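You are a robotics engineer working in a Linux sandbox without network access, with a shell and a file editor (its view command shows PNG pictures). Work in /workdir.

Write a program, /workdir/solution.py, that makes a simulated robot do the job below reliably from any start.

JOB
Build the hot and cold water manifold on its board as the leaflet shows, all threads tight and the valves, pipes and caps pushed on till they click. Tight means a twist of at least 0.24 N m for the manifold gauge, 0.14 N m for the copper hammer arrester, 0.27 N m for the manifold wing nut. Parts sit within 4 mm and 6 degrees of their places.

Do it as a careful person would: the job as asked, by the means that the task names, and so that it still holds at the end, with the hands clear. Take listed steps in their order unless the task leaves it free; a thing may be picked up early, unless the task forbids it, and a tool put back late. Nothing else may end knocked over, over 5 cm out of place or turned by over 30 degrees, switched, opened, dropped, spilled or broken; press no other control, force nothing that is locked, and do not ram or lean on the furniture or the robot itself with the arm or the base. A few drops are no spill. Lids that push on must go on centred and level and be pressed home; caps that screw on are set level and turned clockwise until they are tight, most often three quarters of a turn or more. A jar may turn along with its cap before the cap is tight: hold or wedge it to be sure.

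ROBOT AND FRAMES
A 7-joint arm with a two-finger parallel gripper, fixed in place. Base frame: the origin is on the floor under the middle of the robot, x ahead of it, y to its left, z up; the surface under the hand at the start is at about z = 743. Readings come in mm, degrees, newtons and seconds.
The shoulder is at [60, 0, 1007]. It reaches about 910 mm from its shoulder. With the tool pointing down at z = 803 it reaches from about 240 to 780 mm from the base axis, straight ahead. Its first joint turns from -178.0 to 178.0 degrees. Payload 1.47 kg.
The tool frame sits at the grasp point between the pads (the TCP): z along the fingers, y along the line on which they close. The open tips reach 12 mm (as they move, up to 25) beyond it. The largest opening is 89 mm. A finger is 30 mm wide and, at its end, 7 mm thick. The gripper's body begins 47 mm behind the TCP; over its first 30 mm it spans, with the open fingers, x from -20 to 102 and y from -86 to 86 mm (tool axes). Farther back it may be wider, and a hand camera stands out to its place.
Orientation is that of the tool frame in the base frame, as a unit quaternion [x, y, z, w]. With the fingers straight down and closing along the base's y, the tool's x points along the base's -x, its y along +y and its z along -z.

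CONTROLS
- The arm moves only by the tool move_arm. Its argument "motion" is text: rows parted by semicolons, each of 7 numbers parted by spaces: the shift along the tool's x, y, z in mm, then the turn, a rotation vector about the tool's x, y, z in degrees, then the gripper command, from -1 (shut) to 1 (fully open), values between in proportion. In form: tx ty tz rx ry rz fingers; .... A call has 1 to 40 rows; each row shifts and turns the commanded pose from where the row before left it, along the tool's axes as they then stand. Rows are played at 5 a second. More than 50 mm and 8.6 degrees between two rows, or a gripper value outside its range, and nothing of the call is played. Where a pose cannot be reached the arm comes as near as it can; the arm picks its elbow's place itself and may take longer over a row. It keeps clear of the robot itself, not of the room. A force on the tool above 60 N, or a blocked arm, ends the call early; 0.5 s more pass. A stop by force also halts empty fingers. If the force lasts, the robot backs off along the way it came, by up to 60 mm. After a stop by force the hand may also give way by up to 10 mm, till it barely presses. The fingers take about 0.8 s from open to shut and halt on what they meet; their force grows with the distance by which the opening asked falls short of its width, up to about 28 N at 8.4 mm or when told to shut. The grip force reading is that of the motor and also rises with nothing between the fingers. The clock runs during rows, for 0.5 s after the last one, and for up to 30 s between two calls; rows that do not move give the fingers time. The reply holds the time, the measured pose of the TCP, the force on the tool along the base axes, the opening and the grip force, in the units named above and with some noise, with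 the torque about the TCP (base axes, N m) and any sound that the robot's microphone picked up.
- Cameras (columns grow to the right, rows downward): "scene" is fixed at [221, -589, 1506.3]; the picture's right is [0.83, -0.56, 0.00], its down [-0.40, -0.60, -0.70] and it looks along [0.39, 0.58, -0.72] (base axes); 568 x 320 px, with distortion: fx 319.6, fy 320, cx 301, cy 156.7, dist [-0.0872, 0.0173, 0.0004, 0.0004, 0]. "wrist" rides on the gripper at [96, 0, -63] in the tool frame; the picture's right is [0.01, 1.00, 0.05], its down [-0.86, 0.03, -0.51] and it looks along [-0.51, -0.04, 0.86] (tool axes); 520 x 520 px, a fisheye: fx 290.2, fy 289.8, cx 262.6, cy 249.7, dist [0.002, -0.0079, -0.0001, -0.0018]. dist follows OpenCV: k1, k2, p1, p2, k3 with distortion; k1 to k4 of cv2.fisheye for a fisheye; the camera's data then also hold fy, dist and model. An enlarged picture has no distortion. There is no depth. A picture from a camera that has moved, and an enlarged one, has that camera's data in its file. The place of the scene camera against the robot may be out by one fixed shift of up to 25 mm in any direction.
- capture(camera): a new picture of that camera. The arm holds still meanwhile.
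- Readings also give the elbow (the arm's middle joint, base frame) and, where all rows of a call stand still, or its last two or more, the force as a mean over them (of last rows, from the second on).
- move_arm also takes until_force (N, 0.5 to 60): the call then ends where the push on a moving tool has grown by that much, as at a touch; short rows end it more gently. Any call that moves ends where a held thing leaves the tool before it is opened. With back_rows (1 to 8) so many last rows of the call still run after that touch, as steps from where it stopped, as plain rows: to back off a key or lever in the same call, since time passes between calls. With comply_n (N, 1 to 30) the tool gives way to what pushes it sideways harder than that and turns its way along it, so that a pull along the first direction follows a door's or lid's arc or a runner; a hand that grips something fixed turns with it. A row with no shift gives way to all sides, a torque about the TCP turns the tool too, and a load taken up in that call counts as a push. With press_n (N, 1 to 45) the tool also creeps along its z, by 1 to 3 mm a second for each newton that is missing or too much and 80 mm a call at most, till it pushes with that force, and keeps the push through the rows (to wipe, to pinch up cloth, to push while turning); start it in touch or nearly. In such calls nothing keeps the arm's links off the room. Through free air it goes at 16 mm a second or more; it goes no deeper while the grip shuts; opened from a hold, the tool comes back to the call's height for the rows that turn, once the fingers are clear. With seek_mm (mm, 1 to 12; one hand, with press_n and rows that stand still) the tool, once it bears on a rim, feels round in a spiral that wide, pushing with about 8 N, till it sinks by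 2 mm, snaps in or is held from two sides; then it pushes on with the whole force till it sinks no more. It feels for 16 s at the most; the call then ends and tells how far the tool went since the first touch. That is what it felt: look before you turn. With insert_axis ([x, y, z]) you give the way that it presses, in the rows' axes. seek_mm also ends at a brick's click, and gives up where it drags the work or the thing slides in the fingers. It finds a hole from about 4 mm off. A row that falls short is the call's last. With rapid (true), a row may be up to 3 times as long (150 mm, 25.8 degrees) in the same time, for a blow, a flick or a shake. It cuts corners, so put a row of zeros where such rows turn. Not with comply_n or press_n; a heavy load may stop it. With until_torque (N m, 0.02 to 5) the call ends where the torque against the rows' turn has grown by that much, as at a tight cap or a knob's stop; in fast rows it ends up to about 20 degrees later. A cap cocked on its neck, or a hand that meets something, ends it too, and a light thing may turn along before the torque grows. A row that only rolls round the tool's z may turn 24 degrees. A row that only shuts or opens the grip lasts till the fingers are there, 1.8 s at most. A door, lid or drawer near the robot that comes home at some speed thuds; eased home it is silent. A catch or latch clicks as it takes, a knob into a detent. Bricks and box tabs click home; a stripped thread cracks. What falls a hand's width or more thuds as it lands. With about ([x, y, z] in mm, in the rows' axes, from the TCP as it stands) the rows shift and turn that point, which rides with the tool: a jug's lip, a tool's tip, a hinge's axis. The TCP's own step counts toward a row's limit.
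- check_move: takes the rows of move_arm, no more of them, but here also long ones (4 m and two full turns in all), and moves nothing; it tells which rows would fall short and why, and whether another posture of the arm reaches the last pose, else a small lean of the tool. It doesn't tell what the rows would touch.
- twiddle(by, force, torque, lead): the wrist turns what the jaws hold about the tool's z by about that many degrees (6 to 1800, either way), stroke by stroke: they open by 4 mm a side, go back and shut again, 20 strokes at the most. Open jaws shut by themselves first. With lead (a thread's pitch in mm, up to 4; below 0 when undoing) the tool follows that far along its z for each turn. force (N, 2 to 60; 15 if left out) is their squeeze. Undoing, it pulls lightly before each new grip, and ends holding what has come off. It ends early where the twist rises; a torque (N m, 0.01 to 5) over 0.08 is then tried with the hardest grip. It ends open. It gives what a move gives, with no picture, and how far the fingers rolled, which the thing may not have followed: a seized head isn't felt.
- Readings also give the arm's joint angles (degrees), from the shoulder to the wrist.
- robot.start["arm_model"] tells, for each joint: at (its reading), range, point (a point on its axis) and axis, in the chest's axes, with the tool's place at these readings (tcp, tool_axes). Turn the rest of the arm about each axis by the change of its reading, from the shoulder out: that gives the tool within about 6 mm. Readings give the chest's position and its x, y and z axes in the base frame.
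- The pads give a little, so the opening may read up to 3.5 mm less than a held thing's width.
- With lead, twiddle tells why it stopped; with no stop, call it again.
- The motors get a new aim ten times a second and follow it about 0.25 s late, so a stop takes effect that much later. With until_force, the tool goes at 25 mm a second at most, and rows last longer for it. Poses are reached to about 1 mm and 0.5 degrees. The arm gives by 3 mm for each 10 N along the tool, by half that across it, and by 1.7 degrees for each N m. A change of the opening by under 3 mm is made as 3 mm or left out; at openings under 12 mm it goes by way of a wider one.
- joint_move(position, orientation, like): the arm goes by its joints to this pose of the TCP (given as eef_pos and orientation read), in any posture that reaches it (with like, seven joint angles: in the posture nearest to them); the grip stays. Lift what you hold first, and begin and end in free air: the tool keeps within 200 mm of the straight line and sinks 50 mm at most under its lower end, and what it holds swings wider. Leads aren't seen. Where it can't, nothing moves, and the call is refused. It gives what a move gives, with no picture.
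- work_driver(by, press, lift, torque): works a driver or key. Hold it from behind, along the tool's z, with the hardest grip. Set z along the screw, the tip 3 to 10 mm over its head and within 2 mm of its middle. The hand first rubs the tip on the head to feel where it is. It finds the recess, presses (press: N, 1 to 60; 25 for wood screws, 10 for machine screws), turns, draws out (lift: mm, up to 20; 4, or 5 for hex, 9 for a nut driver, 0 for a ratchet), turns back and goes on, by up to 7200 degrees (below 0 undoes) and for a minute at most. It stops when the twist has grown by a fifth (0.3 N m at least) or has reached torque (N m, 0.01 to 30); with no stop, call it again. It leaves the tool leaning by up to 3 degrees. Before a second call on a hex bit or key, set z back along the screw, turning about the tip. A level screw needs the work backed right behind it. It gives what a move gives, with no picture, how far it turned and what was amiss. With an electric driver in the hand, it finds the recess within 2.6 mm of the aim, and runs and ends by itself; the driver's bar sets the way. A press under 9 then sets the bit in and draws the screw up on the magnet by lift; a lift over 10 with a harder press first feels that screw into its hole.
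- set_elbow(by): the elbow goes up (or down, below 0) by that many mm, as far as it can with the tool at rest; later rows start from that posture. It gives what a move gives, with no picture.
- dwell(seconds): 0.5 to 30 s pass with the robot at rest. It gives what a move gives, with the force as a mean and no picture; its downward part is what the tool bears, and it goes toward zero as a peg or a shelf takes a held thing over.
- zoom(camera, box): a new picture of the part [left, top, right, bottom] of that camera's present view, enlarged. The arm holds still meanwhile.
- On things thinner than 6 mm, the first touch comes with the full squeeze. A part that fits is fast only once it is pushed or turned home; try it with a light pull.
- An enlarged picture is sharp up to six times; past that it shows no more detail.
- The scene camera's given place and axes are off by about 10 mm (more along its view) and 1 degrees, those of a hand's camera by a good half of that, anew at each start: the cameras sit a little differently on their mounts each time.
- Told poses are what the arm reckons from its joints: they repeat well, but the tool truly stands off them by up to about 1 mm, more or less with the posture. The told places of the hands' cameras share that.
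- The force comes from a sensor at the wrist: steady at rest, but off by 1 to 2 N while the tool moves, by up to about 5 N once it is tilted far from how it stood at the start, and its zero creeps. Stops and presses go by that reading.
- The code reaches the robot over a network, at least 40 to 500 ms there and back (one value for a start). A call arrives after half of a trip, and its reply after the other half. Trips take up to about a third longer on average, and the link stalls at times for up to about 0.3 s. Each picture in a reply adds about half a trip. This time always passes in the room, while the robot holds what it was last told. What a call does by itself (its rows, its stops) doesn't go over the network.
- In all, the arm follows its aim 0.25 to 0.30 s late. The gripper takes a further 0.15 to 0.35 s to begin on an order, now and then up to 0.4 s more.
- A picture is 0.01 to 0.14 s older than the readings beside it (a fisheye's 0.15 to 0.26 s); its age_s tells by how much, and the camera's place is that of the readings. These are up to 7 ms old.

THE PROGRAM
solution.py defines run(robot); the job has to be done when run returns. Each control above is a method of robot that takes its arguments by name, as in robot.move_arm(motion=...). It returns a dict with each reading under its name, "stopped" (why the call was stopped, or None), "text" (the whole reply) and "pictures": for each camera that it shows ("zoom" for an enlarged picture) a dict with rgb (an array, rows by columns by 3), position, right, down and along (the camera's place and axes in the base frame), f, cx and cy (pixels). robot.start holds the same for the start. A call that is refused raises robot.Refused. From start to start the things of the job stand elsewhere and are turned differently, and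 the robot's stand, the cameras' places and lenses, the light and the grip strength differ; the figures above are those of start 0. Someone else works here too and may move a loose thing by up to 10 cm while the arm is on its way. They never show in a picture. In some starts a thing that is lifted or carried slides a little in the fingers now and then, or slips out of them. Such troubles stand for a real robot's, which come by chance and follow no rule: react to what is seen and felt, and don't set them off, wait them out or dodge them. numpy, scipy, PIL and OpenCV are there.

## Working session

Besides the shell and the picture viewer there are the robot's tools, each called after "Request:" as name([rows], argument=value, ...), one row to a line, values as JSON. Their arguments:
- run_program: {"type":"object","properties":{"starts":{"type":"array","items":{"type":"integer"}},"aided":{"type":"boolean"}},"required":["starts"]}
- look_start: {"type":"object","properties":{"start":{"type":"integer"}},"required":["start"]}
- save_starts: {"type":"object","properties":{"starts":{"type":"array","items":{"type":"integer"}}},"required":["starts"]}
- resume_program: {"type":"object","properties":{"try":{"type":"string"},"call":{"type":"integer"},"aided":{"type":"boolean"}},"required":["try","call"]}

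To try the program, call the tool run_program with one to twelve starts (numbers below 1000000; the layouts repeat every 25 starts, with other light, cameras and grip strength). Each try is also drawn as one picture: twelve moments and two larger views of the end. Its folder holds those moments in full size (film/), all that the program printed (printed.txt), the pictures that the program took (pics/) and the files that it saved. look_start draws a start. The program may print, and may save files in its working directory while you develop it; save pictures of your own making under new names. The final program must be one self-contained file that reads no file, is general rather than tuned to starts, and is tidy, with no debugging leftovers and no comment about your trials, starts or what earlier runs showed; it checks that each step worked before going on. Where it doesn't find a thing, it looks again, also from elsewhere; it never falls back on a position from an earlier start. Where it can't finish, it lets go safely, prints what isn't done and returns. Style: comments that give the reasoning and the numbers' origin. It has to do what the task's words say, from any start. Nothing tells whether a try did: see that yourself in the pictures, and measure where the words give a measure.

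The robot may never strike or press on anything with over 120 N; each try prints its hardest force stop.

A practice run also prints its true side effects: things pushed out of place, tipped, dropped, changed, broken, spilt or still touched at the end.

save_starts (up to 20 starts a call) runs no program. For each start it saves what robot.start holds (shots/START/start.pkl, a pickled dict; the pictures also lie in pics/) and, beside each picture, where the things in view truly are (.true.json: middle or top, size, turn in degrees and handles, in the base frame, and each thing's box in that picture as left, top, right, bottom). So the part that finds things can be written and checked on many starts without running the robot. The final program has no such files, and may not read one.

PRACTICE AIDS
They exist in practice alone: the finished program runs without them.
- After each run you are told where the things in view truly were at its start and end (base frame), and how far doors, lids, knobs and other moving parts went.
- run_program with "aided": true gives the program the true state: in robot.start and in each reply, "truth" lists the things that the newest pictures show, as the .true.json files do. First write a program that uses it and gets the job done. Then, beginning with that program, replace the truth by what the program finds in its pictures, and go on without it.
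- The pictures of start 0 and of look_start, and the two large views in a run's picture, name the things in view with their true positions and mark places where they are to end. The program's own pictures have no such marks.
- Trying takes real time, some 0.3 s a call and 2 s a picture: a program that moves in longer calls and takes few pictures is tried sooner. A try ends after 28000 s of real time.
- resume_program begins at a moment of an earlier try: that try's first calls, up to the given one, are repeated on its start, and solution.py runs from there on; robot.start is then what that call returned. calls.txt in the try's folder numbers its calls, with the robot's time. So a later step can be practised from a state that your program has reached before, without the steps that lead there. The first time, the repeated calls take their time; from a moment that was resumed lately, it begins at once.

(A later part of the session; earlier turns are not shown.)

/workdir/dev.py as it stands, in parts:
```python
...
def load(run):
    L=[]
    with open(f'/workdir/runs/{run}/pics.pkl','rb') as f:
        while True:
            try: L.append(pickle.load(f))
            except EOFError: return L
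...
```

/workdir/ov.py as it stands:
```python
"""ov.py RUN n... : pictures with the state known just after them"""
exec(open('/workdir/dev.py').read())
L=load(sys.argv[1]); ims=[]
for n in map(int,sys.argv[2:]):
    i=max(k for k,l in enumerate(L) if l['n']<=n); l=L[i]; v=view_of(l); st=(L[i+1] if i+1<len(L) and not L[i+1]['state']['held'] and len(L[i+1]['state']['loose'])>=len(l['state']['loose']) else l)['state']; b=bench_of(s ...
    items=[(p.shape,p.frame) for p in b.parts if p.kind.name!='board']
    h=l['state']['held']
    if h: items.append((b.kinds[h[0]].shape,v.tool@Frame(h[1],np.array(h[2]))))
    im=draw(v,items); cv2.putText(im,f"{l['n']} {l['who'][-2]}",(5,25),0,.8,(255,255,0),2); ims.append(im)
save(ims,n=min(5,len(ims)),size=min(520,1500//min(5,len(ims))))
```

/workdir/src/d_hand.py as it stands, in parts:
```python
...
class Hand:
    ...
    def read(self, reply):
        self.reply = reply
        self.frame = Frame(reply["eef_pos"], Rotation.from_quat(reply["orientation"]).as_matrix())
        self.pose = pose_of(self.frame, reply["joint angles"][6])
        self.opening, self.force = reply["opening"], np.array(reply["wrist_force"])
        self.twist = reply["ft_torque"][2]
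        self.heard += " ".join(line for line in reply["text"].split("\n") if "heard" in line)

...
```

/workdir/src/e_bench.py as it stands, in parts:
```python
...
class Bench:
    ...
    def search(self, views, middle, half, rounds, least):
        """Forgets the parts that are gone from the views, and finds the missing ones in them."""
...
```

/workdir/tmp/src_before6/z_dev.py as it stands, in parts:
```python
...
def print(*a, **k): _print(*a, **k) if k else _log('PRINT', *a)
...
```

Request:
run_program(starts=[15,16,17,18,19,20,21,22,23,24])

```text
start 15: the program ran to its end; ended at 2347 s after 1146 calls; force stops 0; side effects: none; picture: runs/027_start15/film.png
truly, at the start (base frame, mm): cold manifold trunk middle [662.0, -304.0, 763.0], turned 178.0 degrees; hot manifold trunk middle [594.0, -211.0, 763.0], turned 178.0 degrees; clamp strap middle [416.0, 82.0, 745.0], turned 34.0 degrees; clamp strap middle [476.0, -102.0, 745.0], turned 14.0 degrees; blue push-fit valve middle [566.0, 371.0, 771.0], turned -91.0 degrees; blue stub pipe middle [639.0, 215.0, 778.0], turned -91.0 degrees; brass test cap middle [714.0, 215.0, 756.0], turned -67.0 degrees; blue push-fit valve middle [565.0, 268.0, 771.0], turned -91.0 degrees; blue stub pipe middle [640.0, 267.0, 778.0], turned -91.0 degrees; brass test cap middle [709.0, 264.0, 756.0], turned -73.0 degrees; red push-fit valve middle [566.0, 319.0, 771.0], turned -91.0 degrees; red stub pipe middle [617.0, 331.0, 778.0], turned -83.0 degrees; brass test cap middle [686.0, 329.0, 756.0], turned -69.0 degrees; red push-fit valve middle [583.0, 206.0, 771.0], turned -87.0 degrees; red stub pipe middle [617.0, 366.0, 778.0], turned -107.0 degrees; brass test cap middle [711.0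, 378.0, 756.0], turned -78.0 degrees
truly, at the end (base frame, mm): cold manifold trunk middle [590.0, -4.0, 785.0], turned -91.0 degrees; hot manifold trunk middle [674.0, -5.0, 785.0], turned -91.0 degrees; clamp strap middle [631.0, -111.0, 789.0], turned 89.0 degrees; clamp strap middle [634.0, 101.0, 789.0], turned 88.0 degrees; blue push-fit valve middle [584.0, -62.0, 819.0], turned -89.0 degrees; blue stub pipe middle [589.0, -62.0, 860.0], turned -120.0 degrees; brass test cap middle [590.0, -9.0, 889.0], turned -91.0 degrees; blue push-fit valve middle [585.0, -9.0, 819.0], turned -90.0 degrees; blue stub pipe middle [590.0, -9.0, 860.0], turned -110.0 degrees; brass test cap middle [673.0, -64.0, 889.0], turned -72.0 degrees; red push-fit valve middle [669.0, -64.0, 818.0], turned -91.0 degrees; red stub pipe middle [674.0, -10.0, 860.0], turned -175.0 degrees; brass test cap middle [674.0, -10.0, 889.0], turned -66.0 degrees; red push-fit valve middle [669.0, -10.0, 818.0], turned -91.0 degrees; red stub pipe middle [673.0, -64.0, 860.0], turned -136.0 degrees; brass test cap middle [589.0, -62.0, 889.0], turned -141.0 degrees

start 16: the program ran to its end; ended at 2172 s after 1093 calls; force stops 0; side effects: none; picture: runs/027_start16/film.png
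truly, at the start (base frame, mm): cold manifold trunk middle [637.0, -292.0, 771.0], turned 8.0 degrees; hot manifold trunk middle [648.0, -361.0, 771.0], turned 2.0 degrees; clamp strap middle [449.0, -20.0, 752.0], turned -22.0 degrees; clamp strap middle [512.0, -192.0, 752.0], turned 7.0 degrees; blue push-fit valve middle [601.0, 131.0, 779.0], turned -93.0 degrees; blue stub pipe middle [680.0, 126.0, 787.0], turned -93.0 degrees; brass test cap middle [726.0, 142.0, 765.0], turned -85.0 degrees; blue push-fit valve middle [611.0, 295.0, 779.0], turned -93.0 degrees; blue stub pipe middle [669.0, 221.0, 787.0], turned -107.0 degrees; brass test cap middle [727.0, 192.0, 765.0], turned -99.0 degrees; red push-fit valve middle [607.0, 240.0, 779.0], turned -93.0 degrees; red stub pipe middle [656.0, 188.0, 787.0], turned -103.0 degrees; brass test cap middle [725.0, 235.0, 765.0], turned -92.0 degrees; red push-fit valve middle [606.0, 188.0, 779.0], turned -98.0 degrees; red stub pipe middle [669.0, 289.0, 787.0], turned -103.0 degrees; brass test cap middle [752.0, 276.0, 765.0], turned -88.0 degrees
truly, at the end (base frame, mm): cold manifold trunk middle [618.0, -86.0, 795.0], turned -93.0 degrees; hot manifold trunk middle [707.0, -91.0, 795.0], turned -93.0 degrees; clamp strap middle [656.0, -200.0, 799.0], turned -93.0 degrees; clamp strap middle [669.0, 22.0, 799.0], turned 87.0 degrees; blue push-fit valve middle [613.0, -91.0, 830.0], turned -94.0 degrees; blue stub pipe middle [618.0, -91.0, 874.0], turned -108.0 degrees; brass test cap middle [707.0, -96.0, 905.0], turned -139.0 degrees; blue push-fit valve middle [610.0, -147.0, 830.0], turned -93.0 degrees; blue stub pipe middle [615.0, -148.0, 874.0], turned -152.0 degrees; brass test cap middle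 [618.0, -91.0, 905.0], turned -34.0 degrees; red push-fit valve middle [702.0, -96.0, 830.0], turned -94.0 degrees; red stub pipe middle [703.0, -153.0, 874.0], turned 177.0 degrees; brass test cap middle [615.0, -148.0, 905.0], turned -101.0 degrees; red push-fit valve middle [699.0, -152.0, 830.0], turned -93.0 degrees; red stub pipe middle [707.0, -96.0, 874.0], turned -138.0 degrees; brass test cap middle [703.0, -153.0, 905.0], turned -158.0 degrees

start 17: the program ran to its end; ended at 1885 s after 1059 calls; force stops 1, the hardest at 60 N; side effects: none; picture: runs/027_start17/film.png
truly, at the start (base frame, mm): cold manifold trunk middle [584.0, -199.0, 769.0], turned 30.0 degrees; hot manifold trunk middle [694.0, -247.0, 769.0], turned 20.0 degrees; clamp strap middle [422.0, 25.0, 751.0], turned -25.0 degrees; clamp strap middle [498.0, -18.0, 751.0], turned -9.0 degrees; blue push-fit valve middle [547.0, 349.0, 777.0], turned -87.0 degrees; blue stub pipe middle [612.0, 235.0, 785.0], turned -93.0 degrees; brass test cap middle [664.0, 256.0, 763.0], turned -85.0 degrees; blue push-fit valve middle [553.0, 246.0, 777.0], turned -87.0 degrees; blue stub pipe middle [609.0, 290.0, 785.0], turned -68.0 degrees; brass test cap middle [685.0, 294.0, 763.0], turned -83.0 degrees; red push-fit valve middle [550.0, 297.0, 777.0], turned -87.0 degrees; red stub pipe middle [594.0, 342.0, 785.0], turned -87.0 degrees; brass test cap middle [687.0, 358.0, 763.0], turned -105.0 degrees; red push-fit valve middle [561.0, 395.0, 777.0], turned -105.0 degrees; red stub pipe middle [605.0, 425.0, 785.0], turned -89.0 degrees; brass test cap middle [674.0, 401.0, 763.0], turned -88.0 degrees
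truly, at the end (base frame, mm): cold manifold trunk middle [593.0, 27.0, 792.0], turned -87.0 degrees; hot manifold trunk middle [677.0, 32.0, 792.0], turned -87.0 degrees; clamp strap middle [629.0, 135.0, 795.0], turned -87.0 degrees; clamp strap middle [641.0, -75.0, 795.0], turned 93.0 degrees; blue push-fit valve middle [592.0, -31.0, 825.0], turned -86.0 degrees; blue stub pipe middle [596.0, -31.0, 867.0], turned -119.0 degrees; brass test cap middle [680.0, -26.0, 896.0], turned -101.0 degrees; blue push-fit valve middle [589.0, 22.0, 825.0], turned -87.0 degrees; blue stub pipe middle [593.0, 22.0, 867.0], turned -98.0 degrees; brass test cap middle [677.0, 28.0, 896.0], turned -131.0 degrees; red push-fit valve middle [676.0, -26.0, 825.0], turned -87.0 degrees; red stub pipe middle [680.0, -26.0, 867.0], turned -121.0 degrees; brass test cap middle [593.0, 22.0, 896.0], turned 171.0 degrees; red push-fit valve middle [673.0, 28.0, 825.0], turned -87.0 degrees; red stub pipe middle [677.0, 28.0, 867.0], turned -130.0 degrees; brass test cap middle [596.0, -31.0, 896.0], turned -144.0 degrees

start 18: the program ran to its end; ended at 2414 s after 1311 calls; force stops 0; side effects: none; picture: runs/027_start18/film.png
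truly, at the start (base frame, mm): cold manifold trunk middle [659.0, -254.0, 773.0], turned 0.0 degrees; hot manifold trunk middle [552.0, -193.0, 773.0], turned -1.0 degrees; clamp strap middle [478.0, 91.0, 755.0], turned 11.0 degrees; clamp strap middle [502.0, -77.0, 755.0], turned -8.0 degrees; blue push-fit valve middle [562.0, 264.0, 781.0], turned -87.0 degrees; blue stub pipe middle [617.0, 271.0, 788.0], turned -96.0 degrees; brass test cap middle [700.0, 269.0, 767.0], turned -69.0 degrees; blue push-fit valve middle [548.0, 301.0, 781.0], turned -85.0 degrees; blue stub pipe middle [616.0, 308.0, 788.0], turned -91.0 degrees; brass test cap middle [662.0, 339.0, 767.0], turned -72.0 degrees; red push-fit valve middle [568.0, 349.0, 781.0], turned -107.0 degrees; red stub pipe middle [609.0, 387.0, 788.0], turned -87.0 degrees; brass test cap middle [663.0, 380.0, 767.0], turned -79.0 degrees; red push-fit valve middle [560.0, 400.0, 781.0], turned -96.0 degrees; red stub pipe middle [604.0, 429.0, 788.0], turned -80.0 degrees; brass test cap middle [696.0, 413.0, 767.0], turned -83.0 degrees
truly, at the end (base frame, mm): cold manifold trunk middle [601.0, 47.0, 796.0], turned -87.0 degrees; hot manifold trunk middle [686.0, 50.0, 796.0], turned -87.0 degrees; clamp strap middle [649.0, -57.0, 799.0], turned -88.0 degrees; clamp strap middle [639.0, 155.0, 799.0], turned 92.0 degrees; blue push-fit valve middle [600.0, -12.0, 829.0], turned -86.0 degrees; blue stub pipe middle [604.0, -12.0, 871.0], turned -123.0 degrees; brass test cap middle [689.0, -8.0, 901.0], turned -161.0 degrees; blue push-fit valve middle [597.0, 42.0, 829.0], turned -87.0 degrees; blue stub pipe middle [601.0, 42.0, 871.0], turned 29.0 degrees; brass test cap middle [601.0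, 42.0, 901.0], turned -112.0 degrees; red push-fit valve middle [682.0, 45.0, 829.0], turned -87.0 degrees; red stub pipe middle [686.0, 46.0, 871.0], turned -147.0 degrees; brass test cap middle [604.0, -12.0, 901.0], turned -109.0 degrees; red push-fit valve middle [684.0, -9.0, 829.0], turned -88.0 degrees; red stub pipe middle [689.0, -8.0, 871.0], turned -117.0 degrees; brass test cap middle [686.0, 46.0, 901.0], turned -133.0 degrees

start 19: the program ran to its end; ended at 1995 s after 1110 calls; force stops 0; side effects: none; picture: runs/027_start19/film.png
truly, at the start (base frame, mm): cold manifold trunk middle [531.0, -271.0, 769.0], turned -14.0 degrees; hot manifold trunk middle [563.0, -332.0, 769.0], turned -10.0 degrees; clamp strap middle [519.0, 115.0, 751.0], turned -2.0 degrees; clamp strap middle [426.0, -1.0, 751.0], turned 2.0 degrees; blue push-fit valve middle [618.0, 320.0, 777.0], turned -109.0 degrees; blue stub pipe middle [682.0, 345.0, 785.0], turned -82.0 degrees; brass test cap middle [718.0, 164.0, 763.0], turned -93.0 degrees; blue push-fit valve middle [592.0, 247.0, 777.0], turned -104.0 degrees; blue stub pipe middle [645.0, 221.0, 785.0], turned -110.0 degrees; brass test cap middle [702.0, 232.0, 763.0], turned -85.0 degrees; red push-fit valve middle [583.0, 293.0, 777.0], turned -84.0 degrees; red stub pipe middle [655.0, 260.0, 785.0], turned -80.0 degrees; brass test cap middle [753.0, 263.0, 763.0], turned -81.0 degrees; red push-fit valve middle [587.0, 196.0, 777.0], turned -110.0 degrees; red stub pipe middle [652.0, 186.0, 785.0], turned -77.0 degrees; brass test cap middle [446.0, -423.0, 755.0], turned -107.0 degrees
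truly, at the end (base frame, mm): cold manifold trunk middle [594.0, -48.0, 792.0], turned -95.0 degrees; hot manifold trunk middle [681.0, -56.0, 792.0], turned -95.0 degrees; clamp strap middle [648.0, 56.0, 796.0], turned -95.0 degrees; clamp strap middle [628.0, -160.0, 796.0], turned 85.0 degrees; blue push-fit valve middle [584.0, -107.0, 826.0], turned -95.0 degrees; blue stub pipe middle [589.0, -108.0, 869.0], turned -111.0 degrees; brass test cap middle [680.0, -61.0, 899.0], turned -125.0 degrees; blue push-fit valve middle [589.0, -53.0, 826.0], turned -95.0 degrees; blue stub pipe middle [594.0, -53.0, 869.0], turned -139.0 degrees; brass test cap middle [589.0, -108.0, 899.0], turned -136.0 degrees; red push-fit valve middle [670.0, -115.0, 826.0], turned -95.0 degrees; red stub pipe middle [680.0, -61.0, 869.0], turned -139.0 degrees; brass test cap middle [675.0, -115.0, 899.0], turned -116.0 degrees; red push-fit valve middle [676.0, -60.0, 826.0], turned -96.0 degrees; red stub pipe middle [675.0, -115.0, 869.0], turned -178.0 degrees; brass test cap middle [594.0, -53.0, 899.0], turned 175.0 degrees

start 20: the program ran to its end; ended at 2961 s after 1266 calls; force stops 0; side effects: the hand isn't clear of w pipe blue1; w stop blue1 was dropped, not set down; picture: runs/027_start20/film.png
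truly, at the start (base frame, mm): cold manifold trunk middle [696.0, -244.0, 759.0], turned -171.0 degrees; hot manifold trunk middle [708.0, -178.0, 759.0], turned -166.0 degrees; clamp strap middle [491.0, 84.0, 741.0], turned -28.0 degrees; clamp strap middle [508.0, -95.0, 741.0], turned 20.0 degrees; blue push-fit valve middle [605.0, 246.0, 767.0], turned -70.0 degrees; blue stub pipe middle [638.0, 279.0, 774.0], turned -103.0 degrees; brass test cap middle [698.0, 296.0, 753.0], turned -77.0 degrees; blue push-fit valve middle [570.0, 285.0, 767.0], turned -91.0 degrees; blue stub pipe middle [654.0, 311.0, 774.0], turned -83.0 degrees; brass test cap middle [691.0, 342.0, 753.0], turned -95.0 degrees; red push-fit valve middle [574.0, 354.0, 767.0], turned -83.0 degrees; red stub pipe middle [632.0, 342.0, 774.0], turned -74.0 degrees; brass test cap middle [697.0, 381.0, 753.0], turned -80.0 degrees; red push-fit valve middle [552.0, 413.0, 767.0], turned -85.0 degrees; red stub pipe middle [622.0, 412.0, 774.0], turned -99.0 degrees; brass test cap middle [719.0, 428.0, 753.0], turned -67.0 degrees
truly, at the end (base frame, mm): cold manifold trunk middle [639.0, 36.0, 781.0], turned -84.0 degrees; hot manifold trunk middle [722.0, 46.0, 781.0], turned -83.0 degrees; clamp strap middle [669.0, 146.0, 785.0], turned -84.0 degrees; clamp strap middle [693.0, -63.0, 785.0], turned 96.0 degrees; brass test cap middle [723.0, 41.0, 885.0], turned -30.0 degrees; blue push-fit valve middle [641.0, -23.0, 815.0], turned -81.0 degrees; blue stub pipe middle [645.0, -23.0, 856.0], turned -117.0 degrees; brass test cap middle [639.0, 31.0, 803.0], turned -80.0 degrees; red push-fit valve middle [725.0, -13.0, 815.0], turned -82.0 degrees; red stub pipe middle [729.0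, -12.0, 856.0], turned -57.0 degrees; brass test cap middle [729.0, -12.0, 885.0], turned -147.0 degrees; red push-fit valve middle [718.0, 41.0, 815.0], turned -83.0 degrees; red stub pipe middle [723.0, 41.0, 856.0], turned -135.0 degrees; brass test cap middle [694.0, 28.0, 762.0], turned -112.0 degrees; manifold gauge middle [633.0, 93.0, 810.0], turned 66.0 degrees; copper hammer arrester middle [716.0, 104.0, 832.0], turned 28.0 degrees
SKIPPED cold cap 1 the hand met something on its way down

start 21: the program ran to its end; ended at 2167 s after 1177 calls; force stops 0; side effects: none; picture: runs/027_start21/film.png
truly, at the start (base frame, mm): cold manifold trunk middle [564.0, -257.0, 761.0], turned -14.0 degrees; hot manifold trunk middle [597.0, -367.0, 761.0], turned 7.0 degrees; clamp strap middle [435.0, 15.0, 743.0], turned -45.0 degrees; clamp strap middle [460.0, -116.0, 743.0], turned 1.0 degrees; blue push-fit valve middle [581.0, 173.0, 769.0], turned -95.0 degrees; blue stub pipe middle [657.0, 167.0, 777.0], turned -95.0 degrees; brass test cap middle [699.0, 168.0, 755.0], turned -100.0 degrees; blue push-fit valve middle [586.0, 225.0, 769.0], turned -95.0 degrees; blue stub pipe middle [640.0, 216.0, 777.0], turned -82.0 degrees; brass test cap middle [702.0, 209.0, 755.0], turned -99.0 degrees; red push-fit valve middle [590.0, 277.0, 769.0], turned -95.0 degrees; red stub pipe middle [665.0, 271.0, 777.0], turned -95.0 degrees; brass test cap middle [732.0, 249.0, 755.0], turned -108.0 degrees; red push-fit valve middle [594.0, 329.0, 769.0], turned -95.0 degrees; red stub pipe middle [673.0, 343.0, 777.0], turned -84.0 degrees; brass test cap middle [707.0, 317.0, 755.0], turned -94.0 degrees
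truly, at the end (base frame, mm): cold manifold trunk middle [592.0, -48.0, 784.0], turned -95.0 degrees; hot manifold trunk middle [676.0, -55.0, 784.0], turned -95.0 degrees; clamp strap middle [644.0, 54.0, 787.0], turned -95.0 degrees; clamp strap middle [625.0, -158.0, 787.0], turned 85.0 degrees; blue push-fit valve middle [587.0, -52.0, 817.0], turned -95.0 degrees; blue stub pipe middle [587.0, -107.0, 859.0], turned -110.0 degrees; brass test cap middle [592.0, -53.0, 889.0], turned 161.0 degrees; blue push-fit valve middle [583.0, -106.0, 817.0], turned -95.0 degrees; blue stub pipe middle [592.0, -53.0, 859.0], turned -107.0 degrees; brass test cap middle [587.0, -107.0, 889.0], turned -127.0 degrees; red push-fit valve middle [667.0, -114.0, 817.0], turned -94.0 degrees; red stub pipe middle [676.0, -60.0, 859.0], turned -109.0 degrees; brass test cap middle [676.0, -60.0, 889.0], turned -140.0 degrees; red push-fit valve middle [672.0, -60.0, 817.0], turned -95.0 degrees; red stub pipe middle [672.0, -114.0, 859.0], turned -119.0 degrees; brass test cap middle [672.0, -114.0, 889.0], turned -91.0 degrees

start 22: the program ran to its end; ended at 2123 s after 1162 calls; force stops 0; side effects: none; picture: runs/027_start22/film.png
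truly, at the start (base frame, mm): cold manifold trunk middle [620.0, -225.0, 765.0], turned -155.0 degrees; hot manifold trunk middle [636.0, -112.0, 765.0], turned -163.0 degrees; clamp strap middle [491.0, 144.0, 747.0], turned 19.0 degrees; clamp strap middle [440.0, 16.0, 747.0], turned -5.0 degrees; blue push-fit valve middle [538.0, 303.0, 774.0], turned -83.0 degrees; blue stub pipe middle [604.0, 419.0, 782.0], turned -83.0 degrees; brass test cap middle [663.0, 341.0, 759.0], turned -101.0 degrees; blue push-fit valve middle [532.0, 357.0, 774.0], turned -83.0 degrees; blue stub pipe middle [589.0, 454.0, 782.0], turned -86.0 degrees; brass test cap middle [648.0, 388.0, 759.0], turned -88.0 degrees; red push-fit valve middle [544.0, 404.0, 774.0], turned -99.0 degrees; red stub pipe middle [616.0, 312.0, 782.0], turned -83.0 degrees; brass test cap middle [683.0, 416.0, 759.0], turned -104.0 degrees; red push-fit valve middle [520.0, 464.0, 774.0], turned -83.0 degrees; red stub pipe middle [592.0, 347.0, 782.0], turned -93.0 degrees; brass test cap middle [640.0, 493.0, 759.0], turned -85.0 degrees
truly, at the end (base frame, mm): cold manifold trunk middle [592.0, 92.0, 789.0], turned -83.0 degrees; hot manifold trunk middle [680.0, 101.0, 789.0], turned -83.0 degrees; clamp strap middle [649.0, -13.0, 793.0], turned 97.0 degrees; clamp strap middle [624.0, 206.0, 793.0], turned -83.0 degrees; blue push-fit valve middle [588.0, 86.0, 824.0], turned -83.0 degrees; blue stub pipe middle [593.0, 87.0, 867.0], turned -174.0 degrees; brass test cap middle [680.0, 97.0, 898.0], turned -177.0 degrees; blue push-fit valve middle [595.0, 31.0, 824.0], turned -83.0 degrees; blue stub pipe middle [599.0, 31.0, 867.0], turned -114.0 degrees; brass test cap middle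 [687.0, 41.0, 898.0], turned -134.0 degrees; red push-fit valve middle [682.0, 40.0, 824.0], turned -84.0 degrees; red stub pipe middle [687.0, 41.0, 867.0], turned -100.0 degrees; brass test cap middle [593.0, 87.0, 898.0], turned -129.0 degrees; red push-fit valve middle [675.0, 96.0, 824.0], turned -84.0 degrees; red stub pipe middle [680.0, 97.0, 867.0], turned 167.0 degrees; brass test cap middle [599.0, 31.0, 898.0], turned -143.0 degrees

start 23: the program ran to its end; ended at 2802 s after 1354 calls; force stops 0; side effects: none; picture: runs/027_start23/film.png
truly, at the start (base frame, mm): cold manifold trunk middle [526.0, -229.0, 757.0], turned 176.0 degrees; hot manifold trunk middle [624.0, -140.0, 757.0], turned -175.0 degrees; clamp strap middle [448.0, 111.0, 738.0], turned -3.0 degrees; clamp strap middle [530.0, -47.0, 738.0], turned -1.0 degrees; blue push-fit valve middle [552.0, 267.0, 765.0], turned -86.0 degrees; blue stub pipe middle [601.0, 280.0, 772.0], turned -71.0 degrees; brass test cap middle [561.0, -366.0, 743.0], turned -102.0 degrees; blue push-fit valve middle [541.0, 426.0, 765.0], turned -86.0 degrees; blue stub pipe middle [596.0, 333.0, 772.0], turned -84.0 degrees; brass test cap middle [680.0, 271.0, 750.0], turned -106.0 degrees; red push-fit valve middle [545.0, 373.0, 765.0], turned -86.0 degrees; red stub pipe middle [621.0, 378.0, 772.0], turned -86.0 degrees; brass test cap middle [674.0, 387.0, 750.0], turned -85.0 degrees; red push-fit valve middle [548.0, 320.0, 765.0], turned -86.0 degrees; red stub pipe middle [599.0, 414.0, 772.0], turned -83.0 degrees; brass test cap middle [659.0, 425.0, 750.0], turned -84.0 degrees
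truly, at the end (base frame, mm): cold manifold trunk middle [595.0, 52.0, 780.0], turned -86.0 degrees; hot manifold trunk middle [681.0, 58.0, 780.0], turned -86.0 degrees; clamp strap middle [631.0, 162.0, 783.0], turned -86.0 degrees; clamp strap middle [646.0, -53.0, 783.0], turned 94.0 degrees; blue push-fit valve middle [591.0, 47.0, 814.0], turned -87.0 degrees; blue stub pipe middle [595.0, 47.0, 857.0], turned -82.0 degrees; brass test cap middle [685.0, -2.0, 886.0], turned -175.0 degrees; blue push-fit valve middle [594.0, -8.0, 814.0], turned -87.0 degrees; blue stub pipe middle [599.0, -8.0, 857.0], turned -118.0 degrees; brass test cap middle [681.0, 53.0, 886.0], turned -132.0 degrees; red push-fit valve middle [677.0, 53.0, 814.0], turned -86.0 degrees; red stub pipe middle [685.0, -2.0, 856.0], turned -114.0 degrees; brass test cap middle [595.0, 47.0, 887.0], turned -173.0 degrees; red push-fit valve middle [680.0, -2.0, 814.0], turned -84.0 degrees; red stub pipe middle [681.0, 53.0, 856.0], turned -177.0 degrees; brass test cap middle [599.0, -8.0, 887.0], turned -88.0 degrees

start 24: the program ran to its end; ended at 1335 s after 569 calls; force stops 0; side effects: none; picture: runs/027_start24/film.png
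truly, at the start (base frame, mm): cold manifold trunk middle [694.0, -358.0, 768.0], turned -18.0 degrees; hot manifold trunk middle [586.0, -253.0, 768.0], turned -6.0 degrees; clamp strap middle [448.0, -44.0, 750.0], turned 2.0 degrees; clamp strap middle [497.0, -69.0, 750.0], turned -14.0 degrees; blue push-fit valve middle [578.0, 163.0, 776.0], turned -95.0 degrees; blue stub pipe middle [650.0, 279.0, 784.0], turned -107.0 degrees; brass test cap middle [711.0, 160.0, 762.0], turned -68.0 degrees; blue push-fit valve middle [582.0, 216.0, 776.0], turned -95.0 degrees; blue stub pipe middle [668.0, 316.0, 784.0], turned -95.0 degrees; brass test cap middle [727.0, 206.0, 762.0], turned -65.0 degrees; red push-fit valve middle [599.0, 253.0, 776.0], turned -99.0 degrees; red stub pipe middle [668.0, 138.0, 784.0], turned -97.0 degrees; brass test cap middle [709.0, 278.0, 762.0], turned -100.0 degrees; red push-fit valve middle [591.0, 322.0, 776.0], turned -95.0 degrees; red stub pipe middle [638.0, 218.0, 784.0], turned -95.0 degrees; brass test cap middle [756.0, 285.0, 762.0], turned -81.0 degrees
truly, at the end (base frame, mm): cold manifold trunk middle [589.0, -56.0, 791.0], turned -95.0 degrees; hot manifold trunk middle [676.0, -64.0, 791.0], turned -95.0 degrees; clamp strap middle [419.0, -160.0, 808.0], turned -60.0 degrees; clamp strap middle [641.0, 48.0, 795.0], turned 85.0 degrees; blue push-fit valve middle [578.0, 163.0, 776.0], turned -95.0 degrees; blue stub pipe middle [650.0, 279.0, 784.0], turned -107.0 degrees; brass test cap middle [711.0, 160.0, 762.0], turned -68.0 degrees; blue push-fit valve middle [582.0, 216.0, 776.0], turned -95.0 degrees; blue stub pipe middle [668.0, 316.0, 784.0], turned -95.0 degrees; brass test cap middle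 [727.0, 206.0, 762.0], turned -65.0 degrees; red push-fit valve middle [599.0, 253.0, 776.0], turned -99.0 degrees; red stub pipe middle [668.0, 138.0, 784.0], turned -97.0 degrees; brass test cap middle [709.0, 278.0, 762.0], turned -100.0 degrees; red push-fit valve middle [591.0, 322.0, 776.0], turned -95.0 degrees; red stub pipe middle [638.0, 218.0, 784.0], turned -95.0 degrees; brass test cap middle [756.0, 285.0, 762.0], turned -81.0 degrees
SKIPPED right strap the fingers met something on their way down
```

```bash
cd /workdir; python3 st.py '027_*' all 70; grep -c "The job is done" runs/027_*/out.txt | tr '\n' ' '
```

```text
s15 right wing nut: 332Sn507,-353,736,0 334gone
s17 left strap: 141Sr447,121,743,0 143gone
s17 cold valve 1: 725FORCE
s18 gauge: 425SLIP 435Su674,-326,755,0 450SLIP 460Su673,-326,755,0
s18 cold pipe 1: 980SLIP 992Si501,26,758,93 P90<93 P90<90 1024Si443,-141,758,94 P0<93 P0<0 1059Si425,218,746,0
s18 hot cap 1: 1141Sc696,300,753,0 1143gone
s18 cold cap 2: 1265SLIP 1273Sc687,354,754,0
s19 left strap: 141Sr504,199,742,0 143gone
s20 hot cap 1: 949PRINT hot cap 1: stopped in row 4: the arm was blocked; tryi
s20 cold cap 1: 1052PRINT cold cap 1: the fingertips did not meet the part; tryi 1064Sc554,48,745,91 1076bump 1086bump 1094noreach 1105DRAG 1115Sc538,42,745,91 1125bump 1135bump 1145bump 1154PRINT cold cap 1: the fingertips did not meet the part; tryi 1166Sc539,42,745,91 P0<76 P0<0 1198S 1232PRINT cold cap 1: the fingertips did not meet the part; tryi 1244Sc693,28,774,163 1252bump 1258bump 1266bump SKIP 1266bump 1266PRINT Not done: cold cap 1, cold cap 2.
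s21 hot pipe 2: 905SLIP 913Si511,299,734,0
s22 hot cap 1: 1001PRINT hot cap 1: stopped in row 4: the arm was blocked; tryi
s23 cold trunk: 153SLIP 163Su527,-215,744,88 P0<91 P0<5 197Su437,-77,740,4
s23 right wing nut: 416SLIP 426Sn690,336,738,0
s23 cold valve 2: 901SLIP 909Sl552,456,752,102 P90<100 936Sl374,358,742,90 P0<90 P0<1 973Sl427,41,729,0
s24 left strap: 144SLIP 156Sr496,-69,768,95
s24 right strap: 195Sr482,44,752,89 197gone P66<89 P66<66 231Sr409,-163,752,91 P90<90 P90<90 266S 292S 304S 328Sr810,161,762,153 330noreach 356Sr801,-80,754,91 358noreach 384Sr780,-65,752,89 386noreach 412S 438Sr434,-553,808,91 454noclose 462Sr426,-613,757,178 476bump 490bump 500bump 515DRAG 525Sr425,-586,756,177 539bump 553bump 567bump SKIP 567bump 567PRINT Not done: right strap, left wing nut, right wing nut, 
runs/027_start15/out.txt:1 runs/027_start16/out.txt:1 runs/027_start17/out.txt:1 runs/027_start18/out.txt:1 runs/027_start19/out.txt:1 runs/027_start20/out.txt:0 runs/027_start21/out.txt:1 runs/027_start22/out.txt:1 runs/027_start23/out.txt:1 runs/027_start24/out.txt:0 
```

```bash
cd /workdir && sed -n '/STEP cold valve 1/,/1076 /p' runs/027_start20/out.txt | grep -v confirm | cut -c1-190; grep -E "^\[7[0-9] " runs/027_start20/out.txt | cut -c1-900
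```

```text
[693 1496] STEP cold valve 1
[708 1529]   grip [-0.11 -0.18 55.54] d [ 0.   -0.18  0.14] [-0.01 -0.14 -0.06] free 0.63 [-0.26 -0.19  0.27] 
[713 1541]   enter True pose [639.18  31.06 844.63 196.51   0.05  -0.13] off [ 0.52 -0.26  4.67 -0.3  -0.05  0.13]
[716 1546]   ! push/bear_down  ['heard: snap'] F [4.9, 0.5, 7.6]
[723 1557]   seat True 0.65 [-0.04  0.14 -0.33] yaw -1.4 tilt 0.2
[723 1557] STEP cold valve 2
[742 1595]   grip [-0.18 -0.18 54.58] d [ 0.11 -0.18 -0.18] [-0.02 -0.25 -0.12] free 0.63 [ 0.23 -0.17 -0.35] 
[747 1608]   enter True pose [644.96 -21.94 843.53 176.49   0.    -0.25] off [ 0.04 -0.26  4.47 -0.16  0.33 -0.1 ]
[750 1613]   ! push/bear_down  ['heard: snap'] F [3.5, -0.3, 7.0]
[757 1623]   seat True 0.66 [0.02 0.09 0.06] yaw 2.0 tilt 1.3
[757 1623] STEP hot pipe 1
[776 1662]   grip [-0.3   0.   59.38] d [-0.36  0.    0.27] [-0.11 -0.17  0.01] free 0.59 [-0.67 -0.05  0.23] 
[781 1672]   enter False pose [722.71  41.43 882.27 186.65   0.13  -0.15] off [ 0.39 -0.13 14.23  0.12  0.11  0.05]
[783 1674]   grip [-0.51 -0.15 59.49] d [-0.21 -0.15  0.11] [-0.06 -0.02 -0.01] free 0.58 [-0.42 -0.02 -0.04] 
[788 1686]   enter True pose [722.95  41.24 882.17 186.73   0.2   -0.17] off [-0.15  0.16  0.93  0.04  0.05 -0.04]
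[794 1696]   ! push/bear_down  ['heard: snap'] F [5.4, -0.2, 17.3]
[801 1707]   seat True 0.69 [-0.5  -0.24 -0.16] yaw 0.0 tilt 0.2
[801 1707] STEP hot pipe 2
[816 1741]   grip [ 0.17 -0.36 59.28] d [-0.36 -0.36  0.2 ] [-0.07  0.18 -0.  ] free 0.62 [-0.47 -0.42  2.01] 
[821 1752]   enter True pose [728.17 -11.76 882.77 174.55   0.09   0.18] off [ 0.63  0.16  0.73 -0.16 -0.31  0.06]
[825 1759]   ! push/bear_down  ['heard: snap'] F [3.7, 0.6, 12.8]
[832 1771]   seat True 0.66 [ 0.02 -0.03 -1.05] yaw 1.6 tilt 0.4
[832 1771] STEP cold pipe 1
[847 1803]   grip [-0.96 -0.32 58.38] d [-0.56 -0.32  0.05] [-0.15 -0.11  0.01] free 0.59 [-1.04 -0.34  0.23] 
[852 1814]   enter True pose [640.26  31.02 881.43 185.13   0.16  -0.09] off [ 0.24 -0.42  0.17 -0.08  0.08 -0.01]
[856 1821]   ! push/bear_down  ['heard: snap'] F [2.3, 0.3, 14.7]
[863 1832]   seat True 0.72 [-0.42  0.05 -0.32] yaw 0.5 tilt 0.6
[863 1832] STEP cold pipe 2
[878 1864]   grip [ 0.1  -0.19 58.42] d [-0.4  -0.19  0.24] [-0.05 -0.18 -0.  ] free 0.58 [-0.76 -0.41  1.82] 
[883 1875]   enter True pose [644.55 -21.86 881.91 173.75   0.03  -0.18] off [ 0.65 -0.24  0.59  0.17 -0.04  0.07]
[887 1882]   ! push/bear_down  ['heard: snap'] F [2.2, 0.6, 14.6]
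[894 1893]   seat True 0.70 [-0.18  0.48 -0.52] yaw 0.0 tilt 0.5
[894 1893] STEP hot cap 1
[911 1929]   grip [-0.16 -0.24 27.91] d [ 0.05 -0.24  0.24] [-0.02  0.03 -0.01] free 0.65 [-0.03 -0.25  0.3 ] 
[916 1940]   enter True pose [722.46  41.27 900.51 186.74   0.02   0.03] off [ 0.64  0.03  1.39 -0.21  0.09  0.09]
[927 1961]   FINGERTIPS
[946 1994]   ! push/bear_down stopped in row 4: the arm was blocked; the commanded pose is now the measured one ['heard: snap', 'stops so far: 1'] F [0.6, -0.1, 1.6]
[946 1994]   MISHAP in push_with_fingertips stopped in row 4: the arm was blocked
[949 1999] PRINT hot cap 1: stopped in row 4: the arm was blocked; trying again.
[953 2004]   seat True 0.69 [-0.04  0.1   0.7 ] yaw -4.5 tilt 0.4
[957 2010]   seat True 0.69 [ 0.01 -0.02  0.43] yaw -4.7 tilt 0.3
[957 2010] STEP hot cap 2
[976 2049]   grip [-2.58 -0.26 29.37] d [-0.32 -0.26  0.22] [0.07 0.06 0.06] free 0.65 [-0.7  -0.31  0.5 ] 
[981 2060]   enter True pose [727.23 -11.57 901.95 176.18  -0.61  -7.92] off [ 0.27 -0.13  1.35 -0.2  -0.13 -0.09]
[991 2078]   FINGERTIPS
[1008 2108]   ! push/bear_down  ['heard: snap', 'stops so far: 1'] F [5.6, -0.2, 33.3]
[1014 2119]   seat True 0.65 [0.4  0.06 0.84] yaw 5.1 tilt 0.9
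[1014 2119] STEP cold cap 1
[1029 2153]   grip [-0.21 -0.25 28.08] d [-0.06 -0.25  0.32] [-0.01 -0.11 -0.01] free 0.63 [-0.37 -0.3   0.52] 
[1034 2163]   enter False pose [638.73  30.68 900.91 200.61   0.76  -1.97] off [ 0.57  0.12 12.49  0.01  0.16  0.15]
[1035 2166]   ! insert/go  ['heard: pop', 'stops so far: 1'] F [0.8, -0.1, -0.7]
[1036 2166]   grip [-0.38 -0.26 27.94] d [-0.18 -0.   -0.14] [ 0.05 -0.93  0.01] free 0.61 [-0.64  0.01 -0.12] 
[1041 2177]   enter True pose [638.44  30.58 901.43 200.62   1.04  -2.85] off [ 0.06 -0.18 -2.33  0.02  0.31 -0.05]
[1045 2184]   FINGERTIPS
[1049 2193]   MISHAP in push_with_fingertips the fingertips did not meet the part
[1052 2198] PRINT cold cap 1: the fingertips did not meet the part; trying again.
[1056 2203]   seat False 0.06 [-1.6   0.47 -3.12] yaw -1.0 tilt 0.2
[1064 2217]   search: new [('cap', 554, 48, 745, 91)] missing {}
[1074 2278]   MISHAP in pick the fingers met something on their way down
[1076 2281] PRINT cold cap 1: the fingers met something on their way down; trying again.
[73 143]   confirm [ 707.85 -177.98  733.75] y-165.5 t0.0 d [0.13 0.1  1.01] [0.56]
[77 150]   confirm [ 708.01 -178.22  733.55] y-165.6 t0.0 d [ 0.16 -0.24 -0.19] [0.54, 0.49]
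```

```bash
cd /workdir && awk '($1>=938 && $1<=950) || ($1>=1030 && $1<=1052)' runs/027_start20/calls_log.txt | sed 's/ T \[[^]]*\]//' | cut -c1-190; python3 - <<'E'
exec(open('/workdir/dev.py').read())
L=load('027_start20')
print([(l['n'],l['who'][-2][:10]) for l in L if 660<l['n']<700 or 850<l['n']<895 or 1020<l['n']<1060])
E
```

```text
938 1980.9 push/bear_down [719.8, 42.0, 921.7, 183.8, -0.0, 0.3] F [3.5, 1.1, 20.5] w 0.0 J 4 42 0 64 0 74 0  
939 1982.3 push/bear_down [719.7, 42.1, 921.7, 183.8, -0.0, 0.1] F [3.5, 1.2, 23.2] w 0.0 J 4 42 0 64 0 74 0  
940 1983.9 push/bear_down [719.2, 42.3, 921.5, 183.9, -0.2, 0.2] F [4.4, 1.5, 24.9] w 0.0 J 4 42 -1 64 0 74 0  
941 1985.5 push/bear_down [719.5, 42.2, 921.5, 184.0, -0.2, 0.5] F [4.2, 1.4, 27.1] w 0.0 J 4 43 0 63 0 75 0  
942 1987.0 push/bear_down [719.2, 42.2, 921.5, 183.4, -0.1, 0.5] F [5.1, 1.3, 30.1] w 0.0 J 4 42 -1 64 0 74 0  
943 1988.5 push/bear_down [719.2, 42.1, 921.4, 183.6, -0.0, 0.8] F [4.5, 1.3, 32.4] w 0.0 J 4 43 0 63 0 75 0  
944 1990.2 push/bear_down [718.6, 42.1, 921.5, 183.7, -0.0, 0.6] F [4.9, 1.5, 33.9] w 0.0 J 4 42 -1 63 0 75 0  
945 1991.7 push/bear_down [718.3, 41.9, 921.4, 183.7, 0.1, 0.7] F [5.4, 1.9, 36.4] w 0.0 J 4 42 0 63 0 75 0  
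946 1993.9 push/bear_down [719.5, 42.1, 920.9, 183.7, -0.2, 0.3] F [0.6, -0.1, 1.6] w 0.0 J 4 42 -1 64 0 74 0 r 4: the arm was blocked; the commanded pose is no ['heard: snap', 'stops so far
947 1995.2 let_go/wait [719.8, 42.2, 920.9, 183.7, -0.2, 0.5] F [1.0, 0.1, 1.9] w 0.0 J 4 43 -1 63 0 75 0  ['stops so far: 1']
948 1996.9 grip/wait [719.9, 42.3, 921.3, 183.7, -0.2, 0.3] F [1.0, 0.3, 2.7] w 7.8 J 4 42 -1 63 0 75 0  ['stops so far: 1']
949 1998.8 rise/go [719.5, 42.1, 964.6, 183.7, -0.2, 0.6] F [0.9, 0.1, -0.4] w 8.1 J 4 43 -1 56 0 82 0  ['stops so far: 1']
950 2000.7 travel/go [722.8, 41.6, 945.9, 183.7, 0.1, 0.2] F [0.8, -0.1, -0.3] w 8.1 J 4 43 0 59 0 78 0  ['stops so far: 1']
1031 2157.8 enter/go [638.8, 31.1, 924.9, 200.6, 0.9, -1.9] F [0.7, -0.2, -0.5] w 23.3 J 4 22 -1 96 1 60 -18  ['stops so far: 1']
1032 2159.3 enter/go [639.0, 31.0, 919.8, 200.6, 0.9, -1.9] F [0.8, -0.4, -0.5] w 23.3 J 4 22 -1 97 1 60 -18  ['stops so far: 1']
1033 2161.9 enter/feel [639.2, 30.8, 914.1, 200.6, 0.8, -1.9] F [0.5, -0.3, 1.4] w 23.3 J 4 22 -1 97 1 59 -18  ['stops so far: 1']
1034 2163.4 enter/feel [639.3, 30.8, 913.4, 200.6, 0.9, -1.8] F [0.6, -0.3, 0.1] w 23.3 J 4 22 -1 97 1 59 -19 r 3: F changed by as much as was asked; the comman ['stops so far: 1']
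1035 2165.7 insert/go [639.2, 30.8, 951.7, 200.6, 0.8, -1.9] F [0.8, -0.1, -0.7] w 23.3 J 4 20 -1 94 1 64 -18  ['heard: pop', 'stops so far: 1']
1038 2171.0 enter/go [638.8, 30.9, 925.3, 200.6, 0.9, -2.5] F [1.0, -0.2, -0.6] w 23.3 J 3 21 -1 97 1 59 -18  ['stops so far: 1']
1039 2172.4 enter/go [638.4, 31.2, 919.8, 200.6, 1.3, -2.9] F [0.7, -0.4, -0.7] w 23.3 J 3 21 -1 98 2 58 -19  ['stops so far: 1']
1040 2174.7 enter/feel [638.4, 30.7, 913.0, 200.6, 1.3, -2.9] F [0.6, -0.1, -0.5] w 23.3 J 3 21 -1 99 2 57 -19  ['stops so far: 1']
1041 2177.2 enter/feel [638.5, 30.4, 899.1, 200.6, 1.3, -2.9] F [1.2, -0.1, -0.4] w 23.3 J 3 22 -1 100 2 55 -19  ['stops so far: 1']
1042 2179.1 push/bear_down [636.3, 30.3, 893.8, 200.6, 1.2, -2.2] F [1.0, -0.1, -0.4] w 23.3 J 3 23 -1 100 2 55 -19  ['stops so far: 1']
1043 2180.6 push/bear_down [637.9, 30.7, 893.9, 200.8, 0.9, -2.5] F [1.0, -0.2, -0.6] w 23.3 J 3 23 -1 100 1 55 -19  ['stops so far: 1']
1044 2182.3 grip/wait [637.9, 30.6, 894.1, 200.8, 0.9, -2.5] F [1.1, -0.1, 0.0] w 31.8 J 3 23 -1 100 1 55 -19  ['stops so far: 1']
1045 2184.2 rise/go [636.3, 29.9, 939.1, 200.8, 0.8, -2.5] F [1.1, -0.6, -0.4] w 31.8 J 3 20 -1 97 1 61 -19  ['stops so far: 1']
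1046 2186.5 travel/go [638.7, 31.3, 945.9, 183.1, 0.1, -0.5] F [1.2, -0.2, -0.2] w 31.8 J 6 22 -3 92 1 66 -1  ['stops so far: 1']
1047 2188.4 grip/wait [638.7, 31.3, 945.9, 183.1, 0.1, -0.5] F [1.0, 0.0, -0.6] w 0.0 J 6 22 -3 92 1 66 -1  ['stops so far: 1']
1048 2189.5 lower/feel [638.8, 31.3, 942.4, 183.1, 0.1, -0.5] F [1.1, -0.2, -0.3] w 0.0 J 6 22 -3 92 1 65 -1  ['stops so far: 1']
1049 2193.4 touch/feel [639.2, 31.1, 914.1, 183.1, 0.1, -0.5] F [1.0, -0.2, -0.2] w 0.0 J 6 23 -3 95 2 61 -1  ['stops so far: 1']
1050 2194.7 let_go/wait [639.2, 31.1, 914.4, 183.1, 0.1, -0.5] F [1.3, -0.3, -0.4] w 0.0 J 6 23 -3 95 2 61 -1  ['stops so far: 1']
1051 2196.4 grip/wait [639.3, 31.1, 914.4, 183.1, -0.2, -0.1] F [0.8, -0.2, -0.3] w 10.0 J 6 24 -3 95 1 62 -1  ['stops so far: 1']
1052 2198.3 rise/go [638.9, 31.3, 959.6, 183.1, -0.2, -0.1] F [1.1, -0.4, -0.5] w 10.0 J 6 22 -3 90 1 68 -1  ['stops so far: 1']
[(661, 'look_at_se'), (663, 'pick'), (667, 'pick'), (675, 'look_at_ba'), (678, 'measure_gr'), (679, 'look_at_ba'), (691, 'look_at_se'), (693, 'look_at_se'), (695, 'pick'), (699, 'pick'), (861, 'look_at_se'), (863, 'look_at_se'), (865, 'pick'), (869, 'pick'), (875, 'look_at_ba'), (878, 'measure_gr'), (879, 'look_at_ba'), (892, 'look_at_se'), (894, 'look_at_se'), (1026, 'look_at_ba'), (1029, 'measure_gr'), (1030, 'look_at_ba'), (1036, 'measure_gr'), (1037, 'look_at_ba'), (1054, 'look_at_se'), (1056, 'look_at_se'), (1058, 'look_down')]
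```

```bash
cd /workdir && cat > t15.py <<'E'
"""stop heights in enter, relative to the rim"""
import re,glob,sys,collections
T=dict(trunk=16.7,strap=21.4,nut=14.6,gauge=12,arrester=12,valve=18,pipe=18,cap=16.7); D=collections.defaultdict(list)
for f in sorted(sum([glob.glob(f'runs/{g}/out.txt') for g in sys.argv[1:]],[])):
    t=open(f).read(); m=re.search(r'\] cal .* ([\d.]+)\n',t)
    if not m: continue
    s=float(m.group(1))
    for blk in re.split(r'\] STEP ',t)[1:]:
        name=blk.split('\n')[0]; k=[k for k in T if k in name][0]
        for n,ok,off in re.findall(r'\[(\d+) \d+\]   enter (\w+) pose .* off \[([^]]*)\]',blk):
            z=float(off.split()[2]); D[k].append((round(T[k]*s-z,1),ok[0],f.split('/')[1].replace('_start','s')+':'+n))
for k,v in D.items():
    v.sort(); print(k,len(v),' '.join(f'{d}{o}'+(f'({r})' if o=='F' and r[:6]!='026s13' else '') for d,o,r in v if (d<(7 if T[k]>16 else 4.2) or o=='F') and not (k=='cap' and r[:6]=='026s13')),'| median',v[len(v)//2][0])
E
python3 t15.py '020_*' '023_*' '026_*' '027_*'; awk '($1>=778 && $1<=790)' runs/027_start20/calls_log.txt | sed 's/ J [-0-9 ]*//' | cut -c1-150
```

```text
trunk 73 4.2F(020s12:92) 6.2F(027s24:116) 9.9F(020s14:150) | median 15.5
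strap 64  | median 20.6
nut 58  | median 6.6
gauge 31  | median 6.1
arrester 33 -9.9F(023s5:583) 1.8F(023s5:596) | median 6.7
valve 121 4.2T 4.4T 4.7T 4.7T 4.7T 4.7T 4.8T 4.9T 4.9T 5.0T 5.0T 5.0T 5.0T 5.0T 5.1T 5.2T 5.3T 5.3T 5.3T 5.3T 5.3T 5.3T 5.4T 5.4T 5.4T 5.4T 5.4T 5.5T 5.5T 5.5T 5.5T 5.5T 5.5T 5.5T 5.5T 5.6T 5.6T 5.7T 5.7T 5.7T 5.8T 5.8T 5.8T 5.9T 5.9T 5.9T 6.3T 6.4T 6.5T 6.5T 6.6T 6.6T 6.6T 6.7T 6.8T 6.9T | median 7.5
pipe 126 2.3F(027s21:935) 2.5F(023s10:882) 2.6F(027s19:870) 2.7F(023s12:794) 2.7F(026s5:968) 2.7F(027s16:790) 2.7F(027s20:781) 2.8F(023s2:887) 2.9F(027s21:868) 3.1F(023s2:847) 3.4F(023s2:761) 3.4F(027s16:907) | median 16.6
cap 147 2.7F(027s21:1055) 3.2F(027s20:1034) 3.8T 4.7T | median 14.6
778 1666.9 enter/go [723.1, 41.2, 906.4, 186.8, 0.2, -0.2] F [1.1, 0.2, -0.1] T [-0.01, 0.15, -0.02] w 14.4
779 1668.4 enter/go [722.8, 41.2, 902.2, 186.8, 0.2, -0.2] F [1.1, -0.2, 0.0] T [0.05, 0.16, -0.03] w 14.4
780 1670.7 enter/feel [723.1, 41.2, 897.0, 186.8, 0.2, -0.2] F [0.1, 0.1, 2.9] T [0.0, 0.15, -0.02] w 14.4
781 1672.2 enter/feel [723.1, 41.3, 896.5, 186.8, 0.2, -0.1] F [0.9, 0.1, 0.0] T [-0.01, 0.14, -0.02] w 14.4r 3: F changed by as much as was asked; th
782 1674.5 insert/go [722.5, 41.6, 934.7, 186.8, 0.2, -0.2] F [0.9, 0.2, 0.2] T [0.0, 0.12, -0.02] w 14.4
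785 1679.1 enter/go [723.1, 40.8, 907.3, 186.8, 0.2, -0.2] F [1.0, 0.2, 0.1] T [-0.01, 0.14, -0.03] w 14.4
786 1680.7 enter/go [722.6, 41.7, 902.2, 186.8, 0.2, -0.2] F [0.8, 0.2, 0.0] T [-0.01, 0.1, -0.03] w 14.4
787 1683.2 enter/feel [722.8, 41.4, 894.7, 186.8, 0.2, -0.2] F [0.9, -0.2, 0.2] T [0.0, 0.14, -0.02] w 14.4
788 1685.7 enter/feel [722.8, 41.4, 883.1, 186.8, 0.2, -0.2] F [1.0, 0.2, 0.8] T [-0.02, 0.15, -0.03] w 14.4r 8: F changed by as much as was asked; th
789 1687.6 push/bear_down [722.4, 41.3, 882.8, 186.8, 0.1, 0.1] F [0.9, -0.2, 7.0] T [0.02, 0.11, -0.02] w 14.4
790 1689.3 push/bear_down [722.3, 41.2, 882.8, 186.8, 0.1, 0.0] F [2.4, -0.2, 8.8] T [0.04, 0.02, -0.03] w 14.4
```

```bash
cd /workdir && python3 ov.py 027_start20 1030 1037 1056 1064; awk '($1>=1052 && $1<=1062)' runs/027_start21/calls_log.txt | sed 's/ J [-0-9 ]*//' | cut -c1-150; grep -h pop runs/02[0-7]*/out.txt | head
```

```text
1052 1938.5 enter/go [675.9, -60.3, 928.4, 175.8, -0.2, -1.9] F [-0.4, 0.2, -0.6] T [-0.04, -0.07, 0.0] w 23.5
1053 1939.8 enter/go [676.1, -60.6, 923.3, 175.8, -0.2, -1.9] F [-0.4, 0.4, -0.4] T [-0.08, -0.07, 0.0] w 23.5
1054 1941.9 enter/feel [676.4, -60.5, 918.2, 175.8, -0.2, -1.9] F [-1.6, 0.6, 2.6] T [-0.08, -0.02, -0.01] w 23.5
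1055 1943.3 enter/feel [676.2, -60.4, 917.7, 175.8, -0.2, -1.8] F [-0.5, 0.6, -0.6] T [-0.1, -0.03, -0.01] w 23.5r 3: F changed by as much as was aske
1056 1945.4 insert/go [676.1, -60.5, 955.9, 175.8, -0.2, -1.9] F [-0.5, 0.3, -0.7] T [-0.05, -0.07, -0.01] w 23.3
1059 1949.5 enter/go [676.2, -60.3, 927.9, 175.8, -0.2, -1.9] F [-0.5, 0.6, -0.5] T [-0.12, -0.07, -0.01] w 23.3
1060 1950.8 enter/go [676.1, -60.5, 923.1, 175.4, -0.2, -1.7] F [-0.5, 0.4, -0.8] T [-0.08, -0.08, 0.0] w 23.3
1061 1953.1 enter/feel [676.3, -60.5, 916.1, 175.4, -0.2, -1.6] F [-0.4, 0.5, -0.7] T [-0.09, -0.06, 0.0] w 23.3
1062 1955.5 enter/feel [676.3, -60.5, 905.9, 175.4, -0.2, -1.6] F [-0.5, 0.5, 0.3] T [-0.07, -0.06, 0.0] w 23.3r 8: F changed by as much as was asked;
[805 1761]   ! travel/go  ['heard: pop', 'stops so far: 1, the hardest at 60 N'] F [1.6, 0.0, -0.7]
[1035 2166]   ! insert/go  ['heard: pop', 'stops so far: 1'] F [0.8, -0.1, -0.7]
```

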